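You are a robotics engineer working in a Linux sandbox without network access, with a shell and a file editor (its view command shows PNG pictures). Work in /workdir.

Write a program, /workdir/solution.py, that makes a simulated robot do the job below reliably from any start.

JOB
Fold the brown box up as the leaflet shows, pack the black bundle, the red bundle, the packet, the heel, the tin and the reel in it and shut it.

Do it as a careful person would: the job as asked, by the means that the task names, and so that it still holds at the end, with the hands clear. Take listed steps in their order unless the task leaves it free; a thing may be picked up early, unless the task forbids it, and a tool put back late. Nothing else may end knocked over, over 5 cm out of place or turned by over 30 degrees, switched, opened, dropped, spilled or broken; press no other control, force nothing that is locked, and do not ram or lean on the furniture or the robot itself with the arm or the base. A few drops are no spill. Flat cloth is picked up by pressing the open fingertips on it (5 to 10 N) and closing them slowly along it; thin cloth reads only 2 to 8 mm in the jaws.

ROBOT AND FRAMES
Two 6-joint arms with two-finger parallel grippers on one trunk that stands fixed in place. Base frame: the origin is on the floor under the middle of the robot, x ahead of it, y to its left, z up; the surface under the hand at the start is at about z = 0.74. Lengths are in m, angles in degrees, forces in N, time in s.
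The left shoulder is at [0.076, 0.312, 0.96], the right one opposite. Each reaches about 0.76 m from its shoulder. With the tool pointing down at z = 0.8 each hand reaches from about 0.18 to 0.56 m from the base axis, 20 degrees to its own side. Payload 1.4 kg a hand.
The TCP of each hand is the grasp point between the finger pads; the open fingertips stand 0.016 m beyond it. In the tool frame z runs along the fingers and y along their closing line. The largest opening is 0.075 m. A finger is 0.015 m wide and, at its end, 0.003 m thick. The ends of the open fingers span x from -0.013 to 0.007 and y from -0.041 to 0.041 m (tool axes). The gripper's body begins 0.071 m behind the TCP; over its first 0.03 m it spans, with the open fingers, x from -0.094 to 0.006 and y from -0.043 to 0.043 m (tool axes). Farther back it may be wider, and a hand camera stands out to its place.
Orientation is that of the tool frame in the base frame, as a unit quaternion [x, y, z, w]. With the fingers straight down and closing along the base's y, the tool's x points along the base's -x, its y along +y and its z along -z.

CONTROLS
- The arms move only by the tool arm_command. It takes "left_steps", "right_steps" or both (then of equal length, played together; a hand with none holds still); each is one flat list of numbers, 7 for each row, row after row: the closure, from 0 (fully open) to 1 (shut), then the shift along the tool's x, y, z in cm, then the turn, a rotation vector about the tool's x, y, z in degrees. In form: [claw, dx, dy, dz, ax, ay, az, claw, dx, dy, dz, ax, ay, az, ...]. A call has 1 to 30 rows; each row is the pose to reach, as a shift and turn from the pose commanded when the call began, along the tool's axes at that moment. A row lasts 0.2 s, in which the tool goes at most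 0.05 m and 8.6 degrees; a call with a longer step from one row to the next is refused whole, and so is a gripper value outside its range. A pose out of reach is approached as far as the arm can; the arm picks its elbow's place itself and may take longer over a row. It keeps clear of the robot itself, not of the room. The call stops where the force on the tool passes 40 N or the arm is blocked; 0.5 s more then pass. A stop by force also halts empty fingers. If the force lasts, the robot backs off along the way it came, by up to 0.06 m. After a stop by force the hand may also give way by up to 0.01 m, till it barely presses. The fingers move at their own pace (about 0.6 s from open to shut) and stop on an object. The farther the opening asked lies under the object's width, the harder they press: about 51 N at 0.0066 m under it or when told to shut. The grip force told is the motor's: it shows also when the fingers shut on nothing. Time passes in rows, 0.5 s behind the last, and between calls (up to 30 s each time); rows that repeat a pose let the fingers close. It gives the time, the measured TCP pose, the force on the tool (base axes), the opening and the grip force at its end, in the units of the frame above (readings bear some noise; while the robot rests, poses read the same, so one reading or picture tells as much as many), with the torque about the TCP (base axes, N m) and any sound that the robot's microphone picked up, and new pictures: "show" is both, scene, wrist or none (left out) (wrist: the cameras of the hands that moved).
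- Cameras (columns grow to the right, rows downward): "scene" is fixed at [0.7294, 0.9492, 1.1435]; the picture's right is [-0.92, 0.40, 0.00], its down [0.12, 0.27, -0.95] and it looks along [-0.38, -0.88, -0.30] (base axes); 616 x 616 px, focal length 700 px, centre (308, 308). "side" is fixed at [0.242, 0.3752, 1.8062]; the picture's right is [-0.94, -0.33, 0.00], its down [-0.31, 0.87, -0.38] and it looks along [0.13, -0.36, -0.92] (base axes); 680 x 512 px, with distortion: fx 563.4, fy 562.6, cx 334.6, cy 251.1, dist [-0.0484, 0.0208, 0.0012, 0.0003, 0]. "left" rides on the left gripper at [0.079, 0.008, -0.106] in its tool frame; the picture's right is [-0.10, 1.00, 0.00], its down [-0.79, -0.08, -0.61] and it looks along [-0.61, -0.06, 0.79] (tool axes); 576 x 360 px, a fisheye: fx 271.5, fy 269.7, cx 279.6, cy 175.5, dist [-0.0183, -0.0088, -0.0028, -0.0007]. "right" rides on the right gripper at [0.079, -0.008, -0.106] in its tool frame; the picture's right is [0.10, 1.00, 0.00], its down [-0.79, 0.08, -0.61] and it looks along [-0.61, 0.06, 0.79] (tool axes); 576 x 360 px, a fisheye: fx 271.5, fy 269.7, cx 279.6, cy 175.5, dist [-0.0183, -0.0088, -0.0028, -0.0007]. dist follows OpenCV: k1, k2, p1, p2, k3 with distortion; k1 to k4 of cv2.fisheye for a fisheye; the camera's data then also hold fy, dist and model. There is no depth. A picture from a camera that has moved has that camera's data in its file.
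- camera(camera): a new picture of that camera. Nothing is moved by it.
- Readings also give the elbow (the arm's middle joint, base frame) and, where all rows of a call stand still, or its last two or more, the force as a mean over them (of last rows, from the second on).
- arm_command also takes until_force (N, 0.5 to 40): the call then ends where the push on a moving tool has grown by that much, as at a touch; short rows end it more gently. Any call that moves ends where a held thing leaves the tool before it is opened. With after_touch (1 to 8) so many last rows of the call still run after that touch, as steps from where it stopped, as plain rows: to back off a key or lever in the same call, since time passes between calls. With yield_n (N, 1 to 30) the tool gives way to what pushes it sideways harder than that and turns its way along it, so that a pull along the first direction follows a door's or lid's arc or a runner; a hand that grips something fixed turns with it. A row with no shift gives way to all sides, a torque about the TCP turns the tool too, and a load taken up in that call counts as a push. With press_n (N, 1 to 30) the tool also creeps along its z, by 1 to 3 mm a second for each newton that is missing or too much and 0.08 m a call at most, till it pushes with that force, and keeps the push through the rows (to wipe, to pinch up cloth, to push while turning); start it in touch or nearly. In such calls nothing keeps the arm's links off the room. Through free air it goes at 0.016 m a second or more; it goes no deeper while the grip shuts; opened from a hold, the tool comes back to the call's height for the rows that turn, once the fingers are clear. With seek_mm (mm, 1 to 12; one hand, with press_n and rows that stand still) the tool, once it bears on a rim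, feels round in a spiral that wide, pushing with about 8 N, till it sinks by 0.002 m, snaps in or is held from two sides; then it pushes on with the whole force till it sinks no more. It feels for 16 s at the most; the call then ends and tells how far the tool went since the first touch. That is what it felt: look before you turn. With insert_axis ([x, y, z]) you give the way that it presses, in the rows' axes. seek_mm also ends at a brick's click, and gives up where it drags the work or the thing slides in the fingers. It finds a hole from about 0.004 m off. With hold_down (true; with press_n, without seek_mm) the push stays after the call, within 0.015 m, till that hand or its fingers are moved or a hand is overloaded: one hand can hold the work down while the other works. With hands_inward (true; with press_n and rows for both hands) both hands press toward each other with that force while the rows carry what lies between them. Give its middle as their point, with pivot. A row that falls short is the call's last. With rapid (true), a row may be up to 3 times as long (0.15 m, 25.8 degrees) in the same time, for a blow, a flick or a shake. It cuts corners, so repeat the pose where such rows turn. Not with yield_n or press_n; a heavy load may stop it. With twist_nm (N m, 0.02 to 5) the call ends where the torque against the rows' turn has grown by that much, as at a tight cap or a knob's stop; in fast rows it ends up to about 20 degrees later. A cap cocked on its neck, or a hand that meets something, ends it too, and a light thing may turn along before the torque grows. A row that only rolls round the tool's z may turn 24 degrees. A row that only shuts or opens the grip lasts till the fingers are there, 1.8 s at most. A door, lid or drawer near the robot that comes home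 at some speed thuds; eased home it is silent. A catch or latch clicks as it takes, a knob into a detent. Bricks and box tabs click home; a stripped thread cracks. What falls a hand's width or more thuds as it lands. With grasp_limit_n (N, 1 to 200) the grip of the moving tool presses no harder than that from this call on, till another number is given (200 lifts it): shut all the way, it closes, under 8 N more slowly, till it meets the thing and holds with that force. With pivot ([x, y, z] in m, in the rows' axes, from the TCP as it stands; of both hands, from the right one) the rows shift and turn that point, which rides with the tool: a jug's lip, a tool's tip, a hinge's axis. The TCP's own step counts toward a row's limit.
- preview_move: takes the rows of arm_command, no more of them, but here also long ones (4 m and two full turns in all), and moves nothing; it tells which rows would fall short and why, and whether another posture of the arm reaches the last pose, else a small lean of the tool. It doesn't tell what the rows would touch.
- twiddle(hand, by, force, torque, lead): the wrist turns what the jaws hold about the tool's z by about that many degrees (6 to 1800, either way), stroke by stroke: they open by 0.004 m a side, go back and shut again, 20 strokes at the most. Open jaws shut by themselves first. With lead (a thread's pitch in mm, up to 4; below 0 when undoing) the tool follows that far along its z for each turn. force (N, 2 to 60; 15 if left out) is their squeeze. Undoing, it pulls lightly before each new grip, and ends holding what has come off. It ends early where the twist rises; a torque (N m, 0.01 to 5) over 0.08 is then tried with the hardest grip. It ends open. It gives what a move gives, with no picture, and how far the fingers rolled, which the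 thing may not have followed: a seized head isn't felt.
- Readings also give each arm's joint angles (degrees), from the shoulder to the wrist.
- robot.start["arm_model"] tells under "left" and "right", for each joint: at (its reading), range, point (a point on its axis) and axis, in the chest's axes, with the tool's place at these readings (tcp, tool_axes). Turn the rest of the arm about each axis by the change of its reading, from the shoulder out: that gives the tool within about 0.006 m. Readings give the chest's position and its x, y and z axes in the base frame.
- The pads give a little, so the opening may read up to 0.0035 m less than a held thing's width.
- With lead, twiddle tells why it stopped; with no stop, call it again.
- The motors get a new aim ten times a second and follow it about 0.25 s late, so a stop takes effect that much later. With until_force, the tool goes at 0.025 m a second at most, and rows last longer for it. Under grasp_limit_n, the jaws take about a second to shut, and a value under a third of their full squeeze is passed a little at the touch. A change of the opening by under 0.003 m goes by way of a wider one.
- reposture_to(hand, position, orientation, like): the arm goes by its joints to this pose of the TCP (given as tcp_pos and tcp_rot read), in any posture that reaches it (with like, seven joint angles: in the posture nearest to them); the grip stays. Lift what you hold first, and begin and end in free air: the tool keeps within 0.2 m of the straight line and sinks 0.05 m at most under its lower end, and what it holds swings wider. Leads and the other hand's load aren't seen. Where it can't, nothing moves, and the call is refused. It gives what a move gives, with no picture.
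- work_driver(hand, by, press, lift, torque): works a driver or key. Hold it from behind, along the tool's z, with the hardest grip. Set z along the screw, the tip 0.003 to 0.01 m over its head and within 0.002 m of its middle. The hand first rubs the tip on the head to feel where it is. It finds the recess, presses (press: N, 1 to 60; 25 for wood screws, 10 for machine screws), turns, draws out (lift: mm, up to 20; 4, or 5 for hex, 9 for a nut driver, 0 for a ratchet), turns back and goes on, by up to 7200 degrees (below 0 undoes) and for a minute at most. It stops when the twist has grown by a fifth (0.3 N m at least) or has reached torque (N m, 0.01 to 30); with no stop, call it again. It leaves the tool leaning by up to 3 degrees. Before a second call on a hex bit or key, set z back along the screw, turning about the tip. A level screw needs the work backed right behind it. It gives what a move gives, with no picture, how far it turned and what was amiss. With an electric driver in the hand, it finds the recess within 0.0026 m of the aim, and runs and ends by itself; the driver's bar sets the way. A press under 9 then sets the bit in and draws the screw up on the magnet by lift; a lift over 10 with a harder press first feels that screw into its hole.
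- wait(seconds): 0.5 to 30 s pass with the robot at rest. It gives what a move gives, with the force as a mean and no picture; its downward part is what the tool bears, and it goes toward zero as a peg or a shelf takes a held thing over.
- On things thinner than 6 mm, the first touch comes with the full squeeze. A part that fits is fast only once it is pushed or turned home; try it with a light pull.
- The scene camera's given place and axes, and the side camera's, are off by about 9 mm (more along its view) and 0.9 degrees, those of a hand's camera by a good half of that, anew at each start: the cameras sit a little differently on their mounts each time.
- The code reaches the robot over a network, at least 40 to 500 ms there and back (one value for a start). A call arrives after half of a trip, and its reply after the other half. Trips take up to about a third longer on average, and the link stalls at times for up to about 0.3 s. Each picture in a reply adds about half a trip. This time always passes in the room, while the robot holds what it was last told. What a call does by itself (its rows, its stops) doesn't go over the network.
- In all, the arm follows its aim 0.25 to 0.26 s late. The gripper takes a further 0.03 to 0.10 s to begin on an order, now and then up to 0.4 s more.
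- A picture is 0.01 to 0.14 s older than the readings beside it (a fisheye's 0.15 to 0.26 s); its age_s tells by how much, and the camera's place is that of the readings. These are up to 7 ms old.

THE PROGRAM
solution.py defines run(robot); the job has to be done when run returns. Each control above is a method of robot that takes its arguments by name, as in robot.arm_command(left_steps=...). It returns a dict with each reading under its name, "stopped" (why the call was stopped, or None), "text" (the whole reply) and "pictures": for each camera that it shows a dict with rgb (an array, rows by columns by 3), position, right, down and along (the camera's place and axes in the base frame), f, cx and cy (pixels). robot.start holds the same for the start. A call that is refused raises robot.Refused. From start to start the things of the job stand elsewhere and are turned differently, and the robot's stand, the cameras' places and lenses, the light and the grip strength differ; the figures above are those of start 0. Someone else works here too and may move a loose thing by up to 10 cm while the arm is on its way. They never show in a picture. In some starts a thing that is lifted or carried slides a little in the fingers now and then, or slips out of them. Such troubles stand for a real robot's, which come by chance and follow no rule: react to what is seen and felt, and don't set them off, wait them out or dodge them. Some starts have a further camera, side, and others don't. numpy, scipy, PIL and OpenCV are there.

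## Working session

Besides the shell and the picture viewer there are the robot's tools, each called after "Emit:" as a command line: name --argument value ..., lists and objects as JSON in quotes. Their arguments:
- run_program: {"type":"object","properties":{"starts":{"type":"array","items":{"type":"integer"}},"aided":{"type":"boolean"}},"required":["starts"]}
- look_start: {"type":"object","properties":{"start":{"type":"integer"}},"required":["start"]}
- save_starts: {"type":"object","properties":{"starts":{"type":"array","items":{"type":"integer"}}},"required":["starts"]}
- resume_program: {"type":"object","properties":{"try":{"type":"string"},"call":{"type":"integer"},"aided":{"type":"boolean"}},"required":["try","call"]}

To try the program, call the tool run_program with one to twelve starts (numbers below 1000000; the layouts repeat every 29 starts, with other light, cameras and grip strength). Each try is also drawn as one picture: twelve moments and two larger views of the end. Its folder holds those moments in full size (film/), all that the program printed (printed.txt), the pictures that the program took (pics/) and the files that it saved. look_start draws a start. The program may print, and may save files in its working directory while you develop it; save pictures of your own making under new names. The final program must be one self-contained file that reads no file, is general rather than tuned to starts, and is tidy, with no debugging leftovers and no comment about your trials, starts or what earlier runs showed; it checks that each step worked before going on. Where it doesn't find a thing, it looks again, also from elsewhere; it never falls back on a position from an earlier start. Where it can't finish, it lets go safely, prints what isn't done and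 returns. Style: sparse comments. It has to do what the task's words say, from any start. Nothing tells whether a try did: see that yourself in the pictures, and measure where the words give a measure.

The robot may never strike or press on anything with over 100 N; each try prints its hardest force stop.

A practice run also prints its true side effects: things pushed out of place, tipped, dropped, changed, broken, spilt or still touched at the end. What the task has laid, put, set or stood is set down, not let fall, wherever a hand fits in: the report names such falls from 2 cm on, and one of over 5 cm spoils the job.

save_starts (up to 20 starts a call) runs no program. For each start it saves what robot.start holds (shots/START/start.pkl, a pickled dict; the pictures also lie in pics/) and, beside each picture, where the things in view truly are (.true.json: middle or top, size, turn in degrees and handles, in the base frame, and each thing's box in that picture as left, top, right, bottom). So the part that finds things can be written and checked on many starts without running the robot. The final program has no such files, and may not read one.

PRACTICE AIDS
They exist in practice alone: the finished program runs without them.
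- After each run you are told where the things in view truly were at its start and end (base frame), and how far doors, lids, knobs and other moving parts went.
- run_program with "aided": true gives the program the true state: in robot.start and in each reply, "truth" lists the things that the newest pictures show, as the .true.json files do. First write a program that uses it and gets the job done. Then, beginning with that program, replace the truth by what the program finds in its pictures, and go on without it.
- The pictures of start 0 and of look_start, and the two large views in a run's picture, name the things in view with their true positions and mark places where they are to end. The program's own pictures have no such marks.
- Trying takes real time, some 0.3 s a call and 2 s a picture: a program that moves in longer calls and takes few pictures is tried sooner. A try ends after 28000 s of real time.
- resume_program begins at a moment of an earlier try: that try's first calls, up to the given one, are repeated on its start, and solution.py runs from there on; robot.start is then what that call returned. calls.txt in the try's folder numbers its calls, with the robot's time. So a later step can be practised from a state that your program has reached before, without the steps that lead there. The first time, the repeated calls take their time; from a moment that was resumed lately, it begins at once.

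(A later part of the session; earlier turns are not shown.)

```bash
cd /workdir && cat src/h_fold.py && ls runs/094_start119 | head -20
```

```text
# ---- folding

SIDE_LEANS = leans((90, 10, 45, 180), (135, 10, 25, 180))
EAR_LEANS = {"front": leans((0, -13, 44, 95), (25, -5, 40, 92), (45, 6, 34, 90), (90, 12, 10, 80), (150, 8, -12, 80)),
             "back": leans((0, 0, 28, 180), (90, -6, 5, 180), (150, -3, -10, 160))}
SIDE_FOLD = {"left": 147, "right": 138}
EAR_FOLDS = {"front": ((-122, 128), 146), "back": ((122, 128), 158)}
EARS = {"front": 76, "back": 85}                        # flatter ears jam their wall
ROLL_LEAN = lean(0, 25, 90)
EDGE_GRIPS = {"wing": ((244, 128), (-0.6, -1), (-1, 0)), "flap": ((301, 36), (-1, -0.6), (0, 1))}


class Folder(Worker):
    """Card springs back by some 40 %, so every crease is folded well past the angle at which it is to rest."""
    home = grip = None
    curled = False                                      # whether the front strip has been rolled before

    def pinch_ear(self, hand, inward):
        """Tries to grip the flat back ear across its width, one finger in the slit beside it."""
        H, gap = self.hands[hand], 58

        def spot(z):
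            return self.at(hand, [96, 103, z], *lean(25, inward), TIP - Y * gap / 2)

        self.travel(hand, spot(16), gap, height=20 if apart(H.goal, spot(16))[0] < 60 else 110)
        self.aim(hand)
        self.go(hand, Step(spot(8), gap, pace=4))
        self.aim(hand)
        self.attempt(hand, Step(spot(0), pace=3), Step(spot(0), push=-8 * Z, rows=2))
        for opening, rows in ((53, 1), (49, 1), (45.7, 1), (42.5, 3), (39, 1)):
            self.attempt(hand, Step(None, opening, push=-8 * Z, rows=rows))
        if H.gap > 41.3:
            self.attempt(hand, Step(None, 30, push=-6 * Z, rows=2), Step(pose(Z) @ H.T, rows=2))
        return H.gap > 41

    def side_up(self, hand):
        H, name, other = self.hands[hand], hand + " side", OTHER[hand]
        self.hold(other, 0, 65, 18, 25)
        self.aim()
        for inward in (0.5, 0.5, 2, -1) * 2 + (None,):
            if self.angles[name] > 10:
                break
            if inward is None:
                raise Failed("the side wall stayed flat")
            if self.pinch_ear(hand, inward):
                crease = apply(self.frame(hand), MIRROR[hand] * [0, 106.5, MID])
                path = [about(crease, SIDE[hand] * self.box[:3, 0], a) @ H.T for a in (8, 16, 24, 32, 40, 48, 30)]
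                self.attempt(hand, *[Step(T, pace=4) for T in path])
                self.let_go(hand, 52, 30)
                self.expect(12, {name: 15})
                self.aim()
            else:
                self.let_up(hand, 14)

        def under(out):
            return pose(self.way(hand, out * Y)) @ self.against(hand, name, {}, (10, 147), *SIDE_LEANS(0), 2)[0]

        self.travel(hand, pose(4 * Z) @ under(22), 0, height=70)
        self.aim()
        self.rig.move(**{hand: [Step(under(18), pace=4), Step(under(0), pace=5)],
                         other: [Step(push=self.way(hand, [0, 3.5, -21]), rows=2)]})
        self.push_over(hand, name, (10, 142), SIDE_LEANS, SIDE_FOLD[hand], 7, 60, 20)
        self.expect(10, {name: 84})
        self.expect(10, {f"{hand} {which} ear": -5 for which in EARS})
        self.let_up(hand, 50)
        self.park(hand)
        self.let_up(other)

    def ear_in(self, hand, which):
        name, wall, leaning = f"{hand} {which} ear", hand + " side", EAR_LEANS[which]
        spot, end = EAR_FOLDS[which]
        dwell = 15 if which == "back" or self.angles[name] > 30 else 0
        T = self.against(hand, name, {}, spot, *leaning(self.angles[name]), 16)[0]
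        self.travel(hand, pose(self.way(hand, rot(X, self.angles[wall]) @ Y * 40)) @ T, 0, height=80)
        self.aim()
        side = self.angles[wall]
        self.go(hand, Step(self.against(hand, name, {}, spot, *leaning(self.angles[name]), 16)[0], pace=10))
        self.push_over(hand, name, spot, leaning, end, 1.3, 55, dwell,
                       lambda a: {wall: min(side + np.interp(a, [0, 10, 40, 90, 150], [0, 18, 18, 4, -3]),
                                           np.interp(a, [35, 70], [87, 77]))})
        self.expect(14, {name: 0.56 * end})
        self.expect(7, {wall: side - 4})
        self.let_up(hand, 45)

    def ears_out(self, hand):
        """The ears of one side that are still in the way of their wall."""
        return [w for w, least in EARS.items() if self.angles[f"{hand} {w} ear"] < least and self.angles[w] < 20]

    def ears_in(self, hand):
        self.hold(OTHER[hand], 112, 42, 19, 22)
        for which in self.ears_out(hand):
            self.ear_in(hand, which)
        self.park(hand)
        self.let_up(OTHER[hand], 60)

    def take_wall(self, hand):
        """Grips a side wall deep down and stands it upright."""
        H, name = self.hands[hand], hand + " side"

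        def at(least=0.0):
            return self.grip_on(hand, name, {name: max(least, self.angles[name])}, (26, 121), (0.14, -1), (-1, 0))

        self.travel(hand, at() @ pose(-50 * Z), 30, height=125)
        self.aim()
        self.go(hand, Step(at(), pace=8), Step(at(), 0, rows=4))
        self.check_grip(hand, 1, 5)
        self.go(hand, Step(at(86), pace=6))
        self.grip = inv(self.box) @ H.goal
        self.expect(4, {name: 86})

    def check_grip(self, hand, least, most):
        if not least < self.hands[hand].gap < most:
            raise Failed(f"the {hand} hand missed its grip")

    def raise_front(self, hand):
        """Lifts the nose of the box for the hand to grip the front strip, and lowers it while the strip is held up."""
        other, y = OTHER[hand], 10

        def held(lift, back, front, bend, force):
            self.box = self.home @ about(318.7 * X, Y, lift) @ about(79 * X, Y, back)
            T = self.grip_on(hand, "inner", dict(front=front, top=bend / 2, inner=bend / 2), (-157, y), (1, -0.47), (0, 1))
            push = rot(Y, lift + back + front) @ Z * force
            return Step(T, push=push, pace=12), Step(self.box @ self.grip, push=-push - Z * force, pace=12)

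        def under(back, front, force, away=0.0):
            self.box = self.home @ about(79 * X, Y, back)
            T, normal = self.against(hand, "inner", dict(front=front, top=0, inner=0), (-160, y),
                                     rot(Y, -back) @ lean(6, 25)[0], Y, away)
            return Step(T, push=normal * force, pace=8), Step(self.box @ self.grip, push=-Z * 2.5 * force, pace=8)

        def both(at, keys):
            self.rig.move(**dict(zip((hand, other), zip(*(at(*key) for key in keys)))))

        self.offset[hand] = np.eye(4)
        if self.angles["front"] < 35:
            self.go(other, held(0, 5, 0, 0, 0)[1], held(14, 10, 0, 0, 0)[1])
            straight, T = (held(14, 10, self.angles["front"], bend, 0)[0].T for bend in (0, 20))
            self.travel(hand, pose(-40 * straight[:3, 2]) @ T, 66, height=215, pace=14)
            self.go(hand, Step(T, pace=12), Step(T, 0, rows=5))
            self.check_grip(hand, 1, 5)
            both(held, between([(14, 10, 0, 20, 0), (10, 11, 22, 18, 3), (0, 13, 66, 12, 3), (0, 12, 92, 10, 3)], 4))
            both(held, [(0, 14, 60, 4, 0)])
            self.let_go(hand, 30, 40)
            self.go(hand, Step(under(14, 46, 0, 9)[0].T @ pose(-45 * Z), 0, pace=15))
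        else:
            self.go(other, under(14, 0, 0)[1])
            self.travel(hand, under(14, self.angles["front"], 0, 9)[0].T @ pose(-45 * Z), 0, height=160)
        self.go(hand, Step(under(14, max(46, self.angles["front"]), 0, 9)[0].T, pace=10))
        both(under, np.linspace((14, max(52, self.angles["front"]), 1), (0, 78, 3), 4))
        self.expect(6, dict(front=74, top=3, inner=3))

    def pin_wall(self, hand):
        """Stands the gripped wall upright and presses it on the table."""
        turn = about(apply(self.box, MIRROR[hand] * [0, 106.5, MID]), SIDE[hand] * self.box[:3, 0], 4)
        self.go(hand, Step(turn @ self.hands[hand].goal, pace=5), Step(None, push=-22 * Z, rows=3))

    def roll_front(self, hand, y=15):
        """Rolls the inner wall over the ears with the far finger; the near one backs the front wall at the end."""
        H, total = self.hands[hand], 60 * self.curled

        def spot(total):
            top = min(86, total * 0.8)
            F = frames(dict(front=90, top=top, inner=total - top))["inner"]
            P = apply(F, [-134.8 - np.interp(total, [0, 40, 90, 130, 180], [39, 40, 41, 38, 34]), y, 0])
            return P - X * np.interp(total, [0, 15, 90, 130], [5, 3, 1.5, 0]), F[:3, 2]

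        def step(total, force, slack, rows):
            P, normal = spot(total)
            gap = np.clip((45 if total < 90 else spot(total)[0][0] + 80.5) + slack, 0, 75)
            push = self.way(hand, normal * force * [1 if total < 90 else 0.3, 1, 1])
            return Step(self.at(hand, P, *ROLL_LEAN, TIP + Y * gap / 2), gap, push, pace=6, rows=rows)

        if self.curled:
            self.travel(hand, self.at(hand, [-136, y, 64], *ROLL_LEAN), 0, height=130)
            self.go(hand, *[Step(self.at(hand, [x, y, 64], *ROLL_LEAN, TIP + Y * gap / 2), gap, self.way(hand, [2, 0, -1]),
                                 pace=4) for x, gap in ((-90, 0), (-84, 55), (-55, 55))])
        else:
            for a in np.linspace(self.angles["front"], 90, 3)[1:]:
                T, normal = self.against(hand, "inner", dict(front=a), (-166, y), *ROLL_LEAN)
                self.go(hand, Step(T, push=normal * 3, pace=6))
            self.go(hand, step(0, 3, 10, 6))
        self.expect(3, dict(front=90))
        self.expect(12, dict(top=45, inner=10))
        self.curled, self.rig.clicks = True, 0
        path, force, stuck = np.array([spot(t)[0] for t in range(181)]), 5.0, 0
        for _ in range(45):
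            aim = min(total + 20, 140)
            self.go(hand, step(aim, force, np.interp(aim, [110, 140], [10, 3]), 2))
            total = np.linalg.norm((path - self.where(hand, TIP + Y * H.gap / 2))[:, ::2], axis=1).argmin()
            force, stuck = np.clip(force + (aim - total - 4) * 0.15, 3, 16), stuck + (force == 16)
            if total > 130:
                break
            if stuck > 2:                               # let an ear that was swung inward spring back
                self.go(hand, step(total, 1, 10, 2), step(70, 1, 10, 4), step(70, 1, 10, 4))
                total, force, stuck = 75, 6.0, 0
        else:
            raise Failed("the inner wall does not pass the ears")
        self.expect(3, {f"{h} side": 89 for h in HANDS} | {f"{h} front ear": 90 for h in HANDS})

    def latch_front(self, hand, y=15):
        """Squeezes the double wall low down, where its tabs don't jam, and wipes it downward till they click home."""
        H = self.hands[hand]

        def at(gap, z, down=0.0):
            return Step(self.at(hand, [max(gap, 8) / 2 - 80, y, z], *ROLL_LEAN), gap, -down * Z, pace=6, rows=3)

        for _ in range(5):
            for down in (4, 8, 12):
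                self.attempt(hand, at(29, 12, down))
                if self.where(hand)[2] < 16:
                    break
            self.attempt(hand, at(21, 13), at(12, 14), at(0, 14, -2))
            self.check_grip(hand, 5, 25)
            light = H.gap - 0.8
            for down in (8, 14, 20, 26):
                if self.rig.clicks < 2 and light < 11 and self.where(hand)[2] > 8:
                    self.attempt(hand, Step(None, light, push=-down * Z, rows=3))
            if self.rig.clicks >= 2:
                return self.expect(4, dict(top=80, inner=100))
        raise Failed("the tabs did not click")

    def front_up(self):
        self.take_wall("right")
        if self.curled:
            self.shift_box("right", pose(22 * X) @ self.home)
        else:
            self.raise_front("left")
        self.pin_wall("right")
        self.aim(scan=["front"])
        if self.curled and self.angles["front"] > 80:
            self.travel("left", self.at("left", [-66, 15, 75], *ROLL_LEAN), 29)
        elif self.curled or self.angles["front"] > 55:
            self.roll_front("left")
        else:
            raise Failed("the front wall did not rise")
        self.latch_front("left")
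        self.attempt("left", Step(None, 24, rows=2))
        self.go("left", Step(self.at("left", [-76, 15, 80], *ROLL_LEAN), pace=12))
        self.let_go("right")

    def take_front(self, hand, low=26):
        """Grips the front wall, leaning out of the other hand's way."""
        def at(z):
            return self.at(hand, [-75.7, 80, z], *lean(0, 44, 90))

        self.travel(hand, at(71), 40, height=90)
        self.aim()
        self.go(hand, Step(at(71), pace=10), Step(at(low), pace=10), Step(at(low), 0, rows=4))
        self.check_grip(hand, 6, 13)
        self.aim()
        self.grip = inv(self.frame(hand)) @ self.hands[hand].T

    def placed(self, hand, x=0.0, y=0.0, yaw=0.0):
        return on_table(self.home[0, 3] + x, 0.3 * self.home[1, 3] + SIDE[hand] * y, SIDE[hand] * yaw)

    def loading(self, hand):
        """Where the box stands while this hand packs it: with its lid swung to the other side."""
        return self.placed("left", *{"left": (-5, -15, -25), "right": (45, 0, 28)}[hand])

    def shift_box(self, hand, target):
        """Slides the box by the hand that grips it."""
        T = target @ self.grip
        self.go(hand, Step(self.hands[hand].T, rows=2), Step(T, pace=7), Step(T, push=-4 * Z, rows=2))
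        self.box = target

    def edge_pose(self, hand, panel, back, lid, fold):
        return self.grip_on(hand, panel, {"back": back, "lid": lid, panel: fold}, *EDGE_GRIPS[panel.split()[-1]])

    def take_edge(self, hand, panel, height, tipped=False):
        """Grips a wing or the flap, with the jaws turned a little the way it is to fold."""
        def at(away):
            now = self.angles["back"], self.angles["lid"]
            straight, T = (self.edge_pose(hand, panel, *now, self.angles[panel] + a) for a in (0, 28))
            return pose(-away * straight[:3, 2]) @ T

        self.travel(hand, at(40), 70, height=height)
        self.aim(tipped=tipped)
        self.go(hand, Step(at(40), pace=10), Step(at(0), pace=10), Step(at(0), 0, rows=5))
        self.check_grip(hand, 1, 5)
        self.expect(40, {panel: self.angles[panel] + 28})

    def carry(self, hand, panel, *keys):
        """Leads a gripped panel through rows of: box x, y and yaw, back wall, lid, fold. The other hand leads the box."""
        B = inv(self.placed(hand)) @ self.box
        now = B[0, 3], SIDE[hand] * B[1, 3], SIDE[hand] * heading(B[:3, 0]), *map(self.angles.get, ("back", "lid", panel))
        steps, holds = [], []
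        for a, b in zip((now, *keys), keys):
            for key in between([a, b], int(np.abs(np.subtract(b, a)).max() / 8) + 1):
                self.box = self.placed(hand, *key[:3])
                steps.append(Step(self.edge_pose(hand, panel, *key[3:]), pace=16))
                holds.append(Step(self.box @ self.grip, push=-4 * Z, pace=16))
        self.rig.move(**{hand: steps, OTHER[hand]: holds})
        self.angles.update(zip(("back", "lid", panel), keys[-1][3:]))

    def back_up(self, hand):
        """The other hand tips the box for this one to take its wing, and lowers it while the lid is drawn upright."""
        other, first, wing = OTHER[hand], flat(self.box), hand + " wing"

        def at(yaw, tip, start=self.placed(hand)):
            turn = about(apply(start, -79 * X), Z, SIDE[hand] * yaw)
            return pose([yaw / 3, 0, min(tip / 2, 6)]) @ turn @ start @ about(-79 * X, Y, -tip)

        self.go(other, *[Step(at(34 * (t - 0.3) / 0.7, 30 * t, blend(first, self.placed(hand), t)) @ self.grip, pace=14)
                         for t in (0.3, 0.65, 1)])
        self.box = at(34, 30)
        self.expect(2.5, {n: self.angles[n] for n in ("back", "lid", "flap")})
        self.take_edge(hand, wing, 150, tipped=True)
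        off, steps, holds = self.box @ inv(at(34, 30)), [], []
        for t, back, lid, force in zip((0.2, 0.4, 0.6, 0.8, 1, 1, 1, 1), (14, 28, 42, 56, 70, 85, 98, 108),
                                       (-2, -4, -6, -8, -10, -13, -16, -18), (1.3, 2, 2.4, 2.7, 3, 4, 5, 5.5)):
            B = at(34 - 14 * back / 108, 30 * (1 - t))
            self.box = blend(off @ B, B, t)
            push = self.box[:3, :3] @ rot(Y, -back) @ Z * force
            steps.append(Step(self.edge_pose(hand, wing, back, lid, 28), push=push, pace=16))
            holds.append(Step(B @ self.grip, push=-push / 2 - 14 * t * t * Z, pace=16))
        self.rig.move(**{hand: steps, other: holds})
        self.rig.move(**{hand: [Step(self.edge_pose(hand, wing, 60, 0, 28), pace=16)],
                         other: [Step(B @ self.grip, push=-5 * Z)]})
        self.expect(25, dict(back=60, lid=0))

    def wing_in(self, hand):
        other, wing, first = OTHER[hand], hand + " wing", self.angles["back"] < 20
        self.take_front(other)
        if first:
            self.back_up(hand)
        else:
            self.shift_box(other, self.placed(hand, -5, 0, 12))
            self.take_edge(hand, wing, 170)
        self.carry(hand, wing, (5, 0, 0, 45, 62 if first else 45, max(50, self.angles[wing])), (30, 10, -18, 45, 45, 120),
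                   (45, 20, -30, 45, 54, 167))
        self.rig.wait(30)
        self.carry(hand, wing, (25, 10, -18, 42, 36, 120), (5, 0, -5, 40, 32, 92))
        self.let_go(hand, 40)
        self.expect(8, {"back": 35, "lid": 18, wing: 87})
        self.park(hand)
        self.shift_box(other, self.placed(hand))
        self.let_go(other, 40)

    def flap_in(self):
        self.take_front("right")
        self.shift_box("right", self.placed("left", -40, 0, 36))
        self.take_edge("left", "flap", 200)
        self.carry("left", "flap", (-10, 0, 15, 20, 8, 144))
        self.rig.wait(30)
        self.carry("left", "flap", (-5, 0, 15, 34, 16, 78))
        self.let_go("left", 40)
        self.expect(8, dict(back=27, lid=18, flap=70))
        self.park("left")
        self.shift_box("right", self.placed("left", 10))
        self.let_go("right", 40)
a.pkl
calls.txt
film
film.png
log.txt
pics
printed.txt
replies.txt
shots.pkl
solution.py
```

```bash
cd /workdir && cat src/j_job.py && cat t/x4.py
```

```text
# ---- shutting the lid, and the job as a whole

LID_LEANS = leans((48, -8, 52, 180), (90, -10, 45, 180), (115, -6, 44, 170), (150, -8, 32, 110), (180, -5, 25, 100))


class Job(Packer):
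    def __init__(self, robot):
        super().__init__(robot)
        self.load = dict.fromkeys(HANDS, 0.0)
        self.left_to_do = ["fold the box", "pack the things", "shut the lid"]

    def follow(self, **legs):
        """One short move of each hand named. A hand that falls short along its way leans harder the next time."""
        for hand, (_, _, bounds, _) in legs.items():
            self.load[hand] = np.clip(self.load[hand], *bounds)
        try:
            self.rig.move(**{h: [Step(T, 0, way * self.load[h] + drag, pace=8, rows=2)]
                             for h, (T, way, _, drag) in legs.items()})
        except Stopped:
            self.load = {h: load / 2 for h, load in self.load.items()}
            return
        for hand, (T, way, bounds, _) in legs.items():
            H = self.hands[hand]
            self.load[hand] = np.clip(self.load[hand] + 0.7 * ((apply(T, TIP) - H.tip) @ way) / H.give(way), *bounds)

    def on_lid(self, back, lid, bounds=(0, 6), drag=1.0, away=0.0):
        """The left fingers push near the lid's crease, so that the back wall rises before the lid comes down."""
        spot = [np.interp(back + lid, [40, 100, 130], values) for values in ([200, 190, 173], [80, 55, 45])]
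        T, normal = self.against("left", "lid", dict(back=back, lid=lid), spot, *LID_LEANS(back + lid), away)
        return T, normal, bounds, np.cross(normal, self.box[:3, 1]) * drag

    def in_front(self, x, z, most=7.0, y=-38, forward=21):
        return self.at("right", [x, y, z], *lean(forward, 15, 90)), self.box[:3, 0], (0, most), 0 * Z

    def on_flap(self, swing, flap, out=32.0, away=0.0):
        """The right fingertips `out` mm from the flap's crease. They push toward the lid's crease, so the lid stays up."""
        back = np.clip(self.angles["back"], 82, 90)
        T = self.against("right", "flap", dict(back=back, lid=swing - back, flap=flap), (277 + out, -38),
                         *lean(29, 15, 90), away)[0]
        return T, unit(apply(self.frame("right"), [80, 38, 55]) - apply(T, TIP)), (0, 0 if away else 7), 0 * Z

    def swing(self):
        """How far the lid has turned from lying open; 180 when it is shut."""
        return self.angles["back"] + self.angles["lid"]

    def lower_lid(self):
        """Pushes the lid over till the wings are inside, with the right fingers before the box as a stop."""
        back, lid = self.angles["back"], self.angles["lid"]
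        self.travel("right", self.in_front(-98, 85)[0], 0)
        self.travel("left", self.on_lid(back, lid, away=12)[0] @ pose(-58 * Z), 0, height=150)
        self.aim()
        self.rig.move(left=[Step(self.on_lid(back, lid, away=12)[0], pace=12)],
                      right=[Step(self.in_front(-92, 35)[0], pace=12)])
        self.load.update(left=0.5, right=0.0)
        keys = [(60, max(lid, 20) + 5, 0), (90, max(lid + 10, 33), 0), (93, 50, 0.5), (94, 57, 1)]
        keys = [(back, lid, 0)] + [key for key in keys[:-1] if key[0] + key[1] > back + lid + 8] + keys[-1:]
        for back, lid, drag in between(keys, 4):
            self.follow(left=self.on_lid(back, lid, drag=drag), right=self.in_front(-84, 35))
        for x, z in ((-104, 45), (-108, 104)):
            self.follow(left=self.on_lid(90, 59), right=self.in_front(x, z, 0))
        self.expect(3, dict(back=88))
        self.expect(8, dict(lid=63))

    def bend_flap(self):
        """Bends the flap till it will clear the front wall; how far from its crease the fingertips are, or None."""
        self.aim(scan=["flap"])
        for i in range(6):
            swing = self.swing()
            if not 138 < swing < 165:
                raise Failed("the lid is not where the flap can be tucked")
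            self.follow(left=self.on_lid(90, 60), right=self.on_flap(swing, self.angles["flap"], away=8))
            self.aim()
            if i and abs(self.swing() - swing) < 2 and swing > 149.5:
                break
        swing, first, load = self.swing(), self.angles["flap"], self.load["left"]
        for t in (0, 0.25, 0.5, 0.75, 1, 1):
            self.follow(left=self.on_lid(90, swing - 90, (load + 1.5 * t, 8)),
                        right=self.on_flap(swing - t, first + (108 - first) * t))
        self.expect(4, dict(back=89, lid=swing - 89))
        self.expect(3, dict(flap=102))
        self.aim()
        along, _, across = apply(inv(frames(self.angles)["lid"]), MIRROR["right"] * self.where("right")) - 277 * X
        if along < 3 and 15 < across < 40 and self.swing() < 162:
            return np.hypot(along, across)
        for x in (-80, -108):
            self.follow(left=self.on_lid(90, 59, (0, load)), right=self.in_front(x, 104, 0))
        self.expect(15, dict(flap=78))

    def tuck_flap(self):
        """Lowers the lid and goes down with its flap behind the front wall."""
        self.stand(self.loading("right"), (15, 6))
        self.lower_lid()
        out = self.bend_flap() or self.bend_flap() or self.bend_flap()
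        if not out:
            raise Failed("the flap could not be bent")
        bounds, last = (self.load["left"], 10), 180 - np.degrees(np.arcsin((out + 1) / 148.7))
        for swing in np.linspace(self.swing(), last, 8)[1:]:
            self.follow(left=self.on_lid(90, swing - 89, bounds), right=self.on_flap(swing, 110, out))
        self.follow(left=self.on_lid(90, last - 87, bounds), right=self.on_flap(last + 1, 110, out))
        for lid, x, z in ((82, -80, 56), (86, -100, 88), (89, -100, 88)):
            self.follow(left=self.on_lid(90, lid, bounds, 1.5), right=self.in_front(x, z, 0))
        self.expect(3, dict(back=89))
        self.expect(8, dict(lid=86))
        self.expect(1, dict(flap=90))
        self.aim()

    def press_lid(self, low):
        """Presses the lid's front edge down to this height, and gives it time to spring back."""
        self.travel("right", self.in_front(-56, 88)[0], 0, height=90)
        self.load["right"] = 0
        for z in (68, 56, low, low, low):
            self.follow(right=(self.in_front(-56, z)[0], -Z, (0, 12), 0 * Z))
        self.park("left")
        self.rig.wait(20)
        self.let_up("right", 60)
        self.rig.wait(20)
        self.expect(5, dict(back=89, lid=91))

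    def ensure(self, what, done, act, *hinges):
        """Repeats an action till the pictures show that it has worked."""
        for again in range(4):
            if done():
                return
            try:
                if again and self.loose:
                    self.tidy()
                act()
            except Failed:
                self.recover()
                self.expect(25, {n: self.angles[n] for n in hinges})
            self.park()
            self.look(scan=hinges)
        if not done():
            raise Failed(what)

    def stand(self, target, within=(12, 5)):
        """Slides the box to a place, by the best hold that it offers."""
        def slide():
            raised = [hand for hand in HANDS if self.angles[hand + " side"] > 55]
            if not raised:
                return self.slide_blank()
            hand = max(raised, key=lambda h: min(apply(B, MIRROR[h] * [-76, 200, 0])[0] for B in (self.box, target)))
            self.park(OTHER[hand])
            if self.latched() and apply(self.box, MIRROR[hand] * [-76, 130, 0])[0] > 240:
                self.take_front(hand, 31)
            else:
                self.take_wall(hand)
            self.shift_box(hand, target)
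            self.let_go(hand, 40)

        self.ensure("the box could not be moved", lambda: np.less(apart(self.box, target), within).all(), slide)

    def latched(self):
        return self.rig.clicks >= 2 and self.walled()

    def fold_side(self, hand):
        def act():
            self.stand(self.home, (22, 7))
            self.side_up(hand)

        self.ensure(f"the {hand} side is not up", lambda: self.angles[hand + " side"] > 68, act, hand + " side")

    def fold_ears(self):
        for hand in HANDS[::-1]:
            def act():
                self.stand(self.home, (22, 7))
                self.ears_in(hand)

            self.ensure(f"the {hand} ears are not in", lambda: not self.ears_out(hand), act,
                        *(f"{hand} {which} ear" for which in self.ears_out(hand)))

    def fold_flap(self):
        self.ensure("the flap is not in", lambda: self.angles["flap"] > 55, self.flap_in, "back", "lid", "flap")

    def fold(self):
        def front():
            self.fold_ears()
            self.stand(self.home, (22, 7))
            self.front_up()

        def wing(hand):
            self.fold_ears()
            self.wing_in(hand)

        for hand in HANDS:
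            self.fold_side(hand)
        self.fold_ears()
        self.ensure("the front wall is not locked", self.latched, front, "front")
        self.expect(1, dict(front=90, top=82, inner=98))
        for hand in HANDS[::-1]:
            self.ensure(f"the {hand} wing is not in", lambda: self.angles[hand + " wing"] > 80, lambda: wing(hand),
                        "back", "lid", hand + " wing")
        self.fold_flap()

    def fill(self):
        """Packs from left to right. Of one side's things the near ones go first, as the far ones are drawn past them."""
        for _ in range(3):
            for hand in HANDS:
                own = [name for name in self.loose if SLOTS[name][1] * SIDE[hand] > 0]
                while own:
                    self.stand(self.loading(hand), (25, 10))
                    own.sort(key=lambda name: (name != "red bundle", self.remoteness(name)))
                    self.pack(own.pop(0))
                self.park()
            self.look()
            self.find(self.loose, self.survey(SURVEY[1:]) if self.loose else ())
            self.loose = [name for name in self.loose if not self.in_box(name)]
            self.places = {n: T if n in self.loose else None for n, T in self.places.items()}
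            if not self.loose:
                return
        if any(T is not None for T in self.places.values()):
            raise Failed(f"these are not in the box: {', '.join(self.loose)}")

    def close(self):
        heights = iter((50, 45, 44, 44))

        def shut():
            if self.swing() < 168:
                self.expect(15, dict(flap=72))
                self.look(scan=["flap"])
                self.fold_flap()
                self.tuck_flap()
            if self.swing() >= 168:
                self.press_lid(next(heights))

        self.ensure("the lid does not stay shut", lambda: self.swing() > 177.5 and self.match > 0.8, shut, "back", "lid")


def run(robot):
    job = Job(robot)
    try:
        job.prepare()
        for stage in (job.fold, job.fill, job.close):
            stage()
            job.left_to_do.pop(0)
        print(f"The box is shut, but I lost sight of: {', '.join(job.loose)}." if job.loose else
              "The box is folded, packed and shut.")
    except Exception as problem:
        print(f"Stopped, because {problem}. Not done: {', '.join(job.left_to_do)}.")
        with suppress(Failed):
            job.recover()
import sys
trace(Packer,'slide_blank','drag','pick','set_down','topple',keys=())
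trace(Folder,'pinch_ear','push_over',keys=('side','ear'))
trace(Folder,'take_wall','raise_front','roll_front','latch_front',keys=('front','top','inner','back','side'))
trace(Folder,'back_up','take_edge','carry','take_front',keys=('back','lid','wing','flap'))
trace(Job,'lower_lid','bend_flap','tuck_flap','press_lid',keys=('back wall','lid','flap'))
def _T(*n): return ' '.join(f"{SHORT(k)}={tru(k).get('now',np.nan):.0f}" for k in n)
_go=Worker.go
def _go2(s,h,*st,**k):
    _go(s,h,*st,**k);f=sys._getframe(1)
    if f.f_code.co_name=='roll_front' and 'aim' in f.f_locals:
        H=s.hands[h];print('     roll aim',int(f.f_locals['aim']),'F %.1f'%f.f_locals['force'],s.where(h,TIP+Y*H.gap/2)[::2],_T('front','top','inner','left side','left front ear','right front ear'))
Worker.go=_go2
_at=Worker.attempt
def _at2(s,h,*st,**k):
    r=_at(s,h,*st,**k)
    if sys._getframe(1).f_code.co_name=='latch_front': print('     latch',s.where(h)[::2],'gap %.1f'%s.hands[h].gap,'grip',D['reply'].get(h+'_grasp_force'),'F %.0f'%s.hands[h].push[2],_T('front','top','inner'))
    return r
Worker.attempt=_at2
_fo=Job.follow
def _fo2(s,**l):
    _fo(s,**l);b=tru('brown box');print('     fol',' '.join(f"{h[0]} {s.load[h]:.1f} {s.where(h).round().astype(int)}{(MIRROR[h]*apply(inv(s.frame(h))@l[h][0],TIP))[::2].round().astype(int)}" for h in l),_T('back','lid','flap'),b and np.round(np.array(b['centre'][:2])*1000))
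Job.follow=_fo2
_pk=Packer.pack
_gl=Packer.glance
def _gl2(s,h,n):
    r=_gl(s,h,n);D['seen']=r and apply(inv(s.box),s.places[n][:3,3]).round();return r
Packer.glance=_gl2
def _pk2(s,n):
    _pk(s,n);t=tru(n);B=true_box({u['name']:u for u in D['reply'].get('truth',[])})
    print('  packed',n,'in_box',n not in s.loose,'seen',D['seen'],'true',t and B is not None and (apply(inv(B),np.array(t['centre'])*1000).round(),t['tilt']))
Packer.pack=_pk2
_rec=Packer.recover
def _rec2(s):
    e=sys.exc_info()[1]
    if e is not None:
        import traceback;print('  RECOVER',D['calls'],str(e)[:90],[f.name for f in traceback.extract_tb(e.__traceback__) if f.name not in('wrapped','_go2')][-6:]);D['rec']=D.get('rec',0)+1
        if D['rec']>MAXREC: raise RuntimeError('too many')
    _rec(s)
Packer.recover=_rec2
MAXREC=9
def stages(j,first='a'):
    try:
        if first<='a':
            j.prepare();print('home',j.home[:2,3],'middle',j.middle,'edge %.0f'%j.edge,{n:T is not None and apply(inv(j.home),T[:3,3])[:2].round().tolist() for n,T in j.places.items()});save(j,'a')
        if first<='b': j.fold();save(j,'h')
        if first<='h': j.fill();save(j,'p')
        j.close();j.rig.call('camera',camera='scene');print('END ok',_T('back','lid','flap'))
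    except Exception as e: oops(e)
    finish()
_sd=Packer.set_down
def run(robot): stages(Job(robot))
```

```bash
cd /workdir && grep -n "raise_front\|RECOVER\|latch\|roll" runs/094_start119/log.txt | cut -c1-200 | head -150
```

```text
62:#304 raise_front left g0.1/2.0 (354,23) y0 t0 Rside=87 inner=3 top=4 Rbear=102 front=77 Lfear=87 Rfear=88
64:     roll aim 20 F 5.0 [-56.6  96.5] front=91 top=17 inner=13 Lside=nan Lfear=92 Rfear=92
65:     roll aim 52 F 3.0 [-44.5  85. ] front=91 top=38 inner=13 Lside=nan Lfear=95 Rfear=93
66:     roll aim 70 F 3.0 [-36.4  71.8] front=91 top=57 inner=13 Lside=82 Lfear=98 Rfear=93
67:     roll aim 88 F 3.0 [-33.3  57.5] front=91 top=75 inner=13 Lside=87 Lfear=98 Rfear=92
68:     roll aim 106 F 3.0 [-33.4  43.8] front=90 top=93 inner=12 Lside=90 Lfear=94 Rfear=90
69:     roll aim 123 F 3.0 [-37.1  37. ] front=88 top=98 inner=20 Lside=90 Lfear=90 Rfear=90
70:     roll aim 134 F 3.8 [-40.5  32. ] front=88 top=98 inner=28 Lside=90 Lfear=90 Rfear=90
71:     roll aim 140 F 4.8 [-47.3  29.1] front=88 top=98 inner=37 Lside=90 Lfear=90 Rfear=90
72:#318 roll_front left g34.4/2.0 (356,22) y0 t0 inner=37 top=98 Rside=92 front=88 Rbear=102 Lfear=90 Rfear=90 Lside=90
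73:     latch [-63.5  16.7] gap 29.4 grip 3.1 F -4 front=89 top=98 inner=54
75:     latch [-63.7   9.3] gap 29.3 grip 2.3 F -8 front=89 top=97 inner=58
76:     latch [-74.2  11.3] gap 8.5 grip 51.3 F 2 front=90 top=70 inner=110
77:     latch [-73.3   8.3] gap 8.8 grip 7.8 F -8 front=90 top=70 inner=110
78:     latch [-73.4   7.2] gap 9.5 grip 9.9 F -14 front=90 top=70 inner=110
79:     latch [-67.6  13.3] gap 29.3 grip 0.0 F -4 front=90 top=70 inner=109
80:     latch [-74.5  16.3] gap 8.5 grip 51.8 F 2 front=90 top=69 inner=111
81:     latch [-73.9  15. ] gap 9.1 grip 9.0 F -8 front=90 top=69 inner=111
82:     latch [-73.8  13.8] gap 9.5 grip 9.6 F -14 front=90 top=70 inner=110
83:     latch [-74.2   7.4] gap 9.3 grip 10.2 F -20 front=90 top=70 inner=110
84:     latch [-67.6  11.8] gap 29.2 grip 0.0 F -4 front=90 top=70 inner=109
85:     latch [-74.5  17.9] gap 8.4 grip 52.2 F 2 front=90 top=69 inner=111
86:     latch [-74.3  16.3] gap 9.2 grip 9.0 F -8 front=90 top=69 inner=111
87:     latch [-74.7  15.1] gap 9.3 grip 9.1 F -14 front=90 top=70 inner=110
88:     latch [-75.    9.5] gap 9.5 grip 10.7 F -20 front=90 top=71 inner=110
89:     latch [-76.4   2.8] gap 9.4 grip 9.8 F -26 front=90 top=71 inner=109
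90:     latch [-65.   14.5] gap 29.4 grip 0.1 F -4 front=90 top=70 inner=108
91:     latch [-74.3  17.1] gap 8.7 grip 52.2 F 2 front=90 top=70 inner=110
92:     latch [-74.1  15.2] gap 9.1 grip 8.8 F -8 front=90 top=70 inner=110
93:     latch [-74.2  14.3] gap 9.2 grip 9.0 F -14 front=90 top=70 inner=110
94:     latch [-74.3   8.2] gap 9.5 grip 10.5 F -20 front=90 top=71 inner=109
95:     latch [-76.3   2.9] gap 9.3 grip 10.0 F -26 front=90 top=71 inner=109
96:     latch [-66.9  13.9] gap 29.3 grip 0.0 F -4 front=90 top=70 inner=108
97:     latch [-75.  18.] gap 8.7 grip 52.0 F 2 front=90 top=70 inner=110
98:     latch [-74.4  16.6] gap 9.2 grip 8.9 F -8 front=90 top=70 inner=110
99:     latch [-74.8  15.4] gap 9.3 grip 8.8 F -14 front=90 top=70 inner=110
100:     latch [-75.3  10.9] gap 9.6 grip 10.8 F -20 front=90 top=71 inner=109
101:     latch [-76.7   2.9] gap 9.6 grip 10.3 F -26 front=90 top=71 inner=109
102:#347 !! latch_front the tabs did not click (355,22) y1 t0 front=90 Rside=92 inner=109 top=71 Rbear=102 Lfear=90 Rfear=90 Lside=90
103:  RECOVER 347 the tabs did not click ['ensure', 'front', 'front_up', 'latch_front']
109:     roll aim 80 F 5.0 [-36.2  55.3] front=51 top=54 inner=63 Lside=89 Lfear=86 Rfear=88
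110:     roll aim 108 F 3.2 [-53.3  37.3] front=24 top=62 inner=67 Lside=90 Lfear=84 Rfear=88
111:#381 roll_front left g55.0/1.8 (373,26) y2 t0 Rside=92 inner=67 front=24 Rbear=102 top=62 Lfear=84 Rfear=88 Lside=90
112:     latch [-94.1  14.4] gap 30.0 grip 4.9 F -4 front=-0 top=81 inner=86
113:     latch [-96.2  33.7] gap 9.1 grip 52.0 F 2 front=-0 top=59 inner=82
114:     latch [-94.4  31.3] gap 10.2 grip 11.7 F -8 front=-0 top=63 inner=82
115:     latch [-91.  27.] gap 10.8 grip 15.2 F -14 front=-0 top=63 inner=90
117:     latch [-85.8   9.3] gap 7.8 grip 0.0 F -20 front=-0 top=79 inner=106
118:     latch [-87.4   4.7] gap 8.2 grip 0.1 F -26 front=-0 top=79 inner=106
119:     latch [-68.8  16.1] gap 29.4 grip 0.2 F -4 front=7 top=79 inner=99
120:     latch [-68.1   9. ] gap 29.3 grip 0.1 F -8 front=0 top=84 inner=100
121:     latch [-73.2  18.1] gap 0.0 grip 36.9 F 2 front=11 top=79 inner=96
122:#391 !! latch_front the left hand missed its grip (373,26) y2 t0 Rside=92 inner=96 front=11 Rbear=102 top=79 Lfear=86 Rfear=90 Lside=74
123:  RECOVER 391 the left hand missed its grip ['ensure', 'front', 'front_up', 'latch_front', 'check_grip']
132:     roll aim 80 F 5.0 [-36.   52.7] front=13 top=58 inner=68 Lside=86 Lfear=80 Rfear=81
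133:     roll aim 112 F 3.0 [-37.4  36.3] front=-0 top=64 inner=84 Lside=86 Lfear=80 Rfear=81
134:     roll aim 135 F 3.0 [-46.   23.8] front=1 top=73 inner=91 Lside=86 Lfear=86 Rfear=86
135:#438 roll_front left g40.1/2.1 (372,25) y2 t0 Rside=91 inner=91 Rbear=102 Lfear=86 top=73 Rfear=86 Lside=86
136:     latch [-66.1   8.5] gap 29.4 grip 0.6 F -4 front=9 top=85 inner=99
137:     latch [-73.2  18.3] gap 0.1 grip 38.6 F 2 front=12 top=78 inner=93
138:#440 !! latch_front the left hand missed its grip (372,25) y2 t0 Rside=91 inner=93 front=12 Rbear=102 top=78 Lfear=86 Rfear=90 Lside=68
139:  RECOVER 440 the left hand missed its grip ['ensure', 'front', 'front_up', 'latch_front', 'check_grip']
145:     roll aim 80 F 5.0 [-37.8  50.6] front=12 top=77 inner=90 Lside=63 Lfear=87 Rfear=90
146:     roll aim 115 F 3.0 [-46.8  26.1] front=12 top=77 inner=90 Lside=63 Lfear=87 Rfear=90
147:#474 roll_front left g52.4/2.1 (373,25) y2 t0 Rside=91 inner=90 Rbear=102 front=12 Lfear=87 top=77 Rfear=90 Lside=63
148:     latch [-71.6   9.9] gap 29.4 grip 0.5 F -4 front=1 top=86 inner=98
149:     latch [-71.9  18.9] gap 0.0 grip 36.0 F 2 front=12 top=79 inner=92
150:#476 !! latch_front the left hand missed its grip (373,25) y2 t0 Rside=91 inner=92 front=12 Rbear=102 top=79 Lfear=86 Rfear=90 Lside=68
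151:  RECOVER 476 the left hand missed its grip ['ensure', 'front', 'front_up', 'latch_front', 'check_grip']
```

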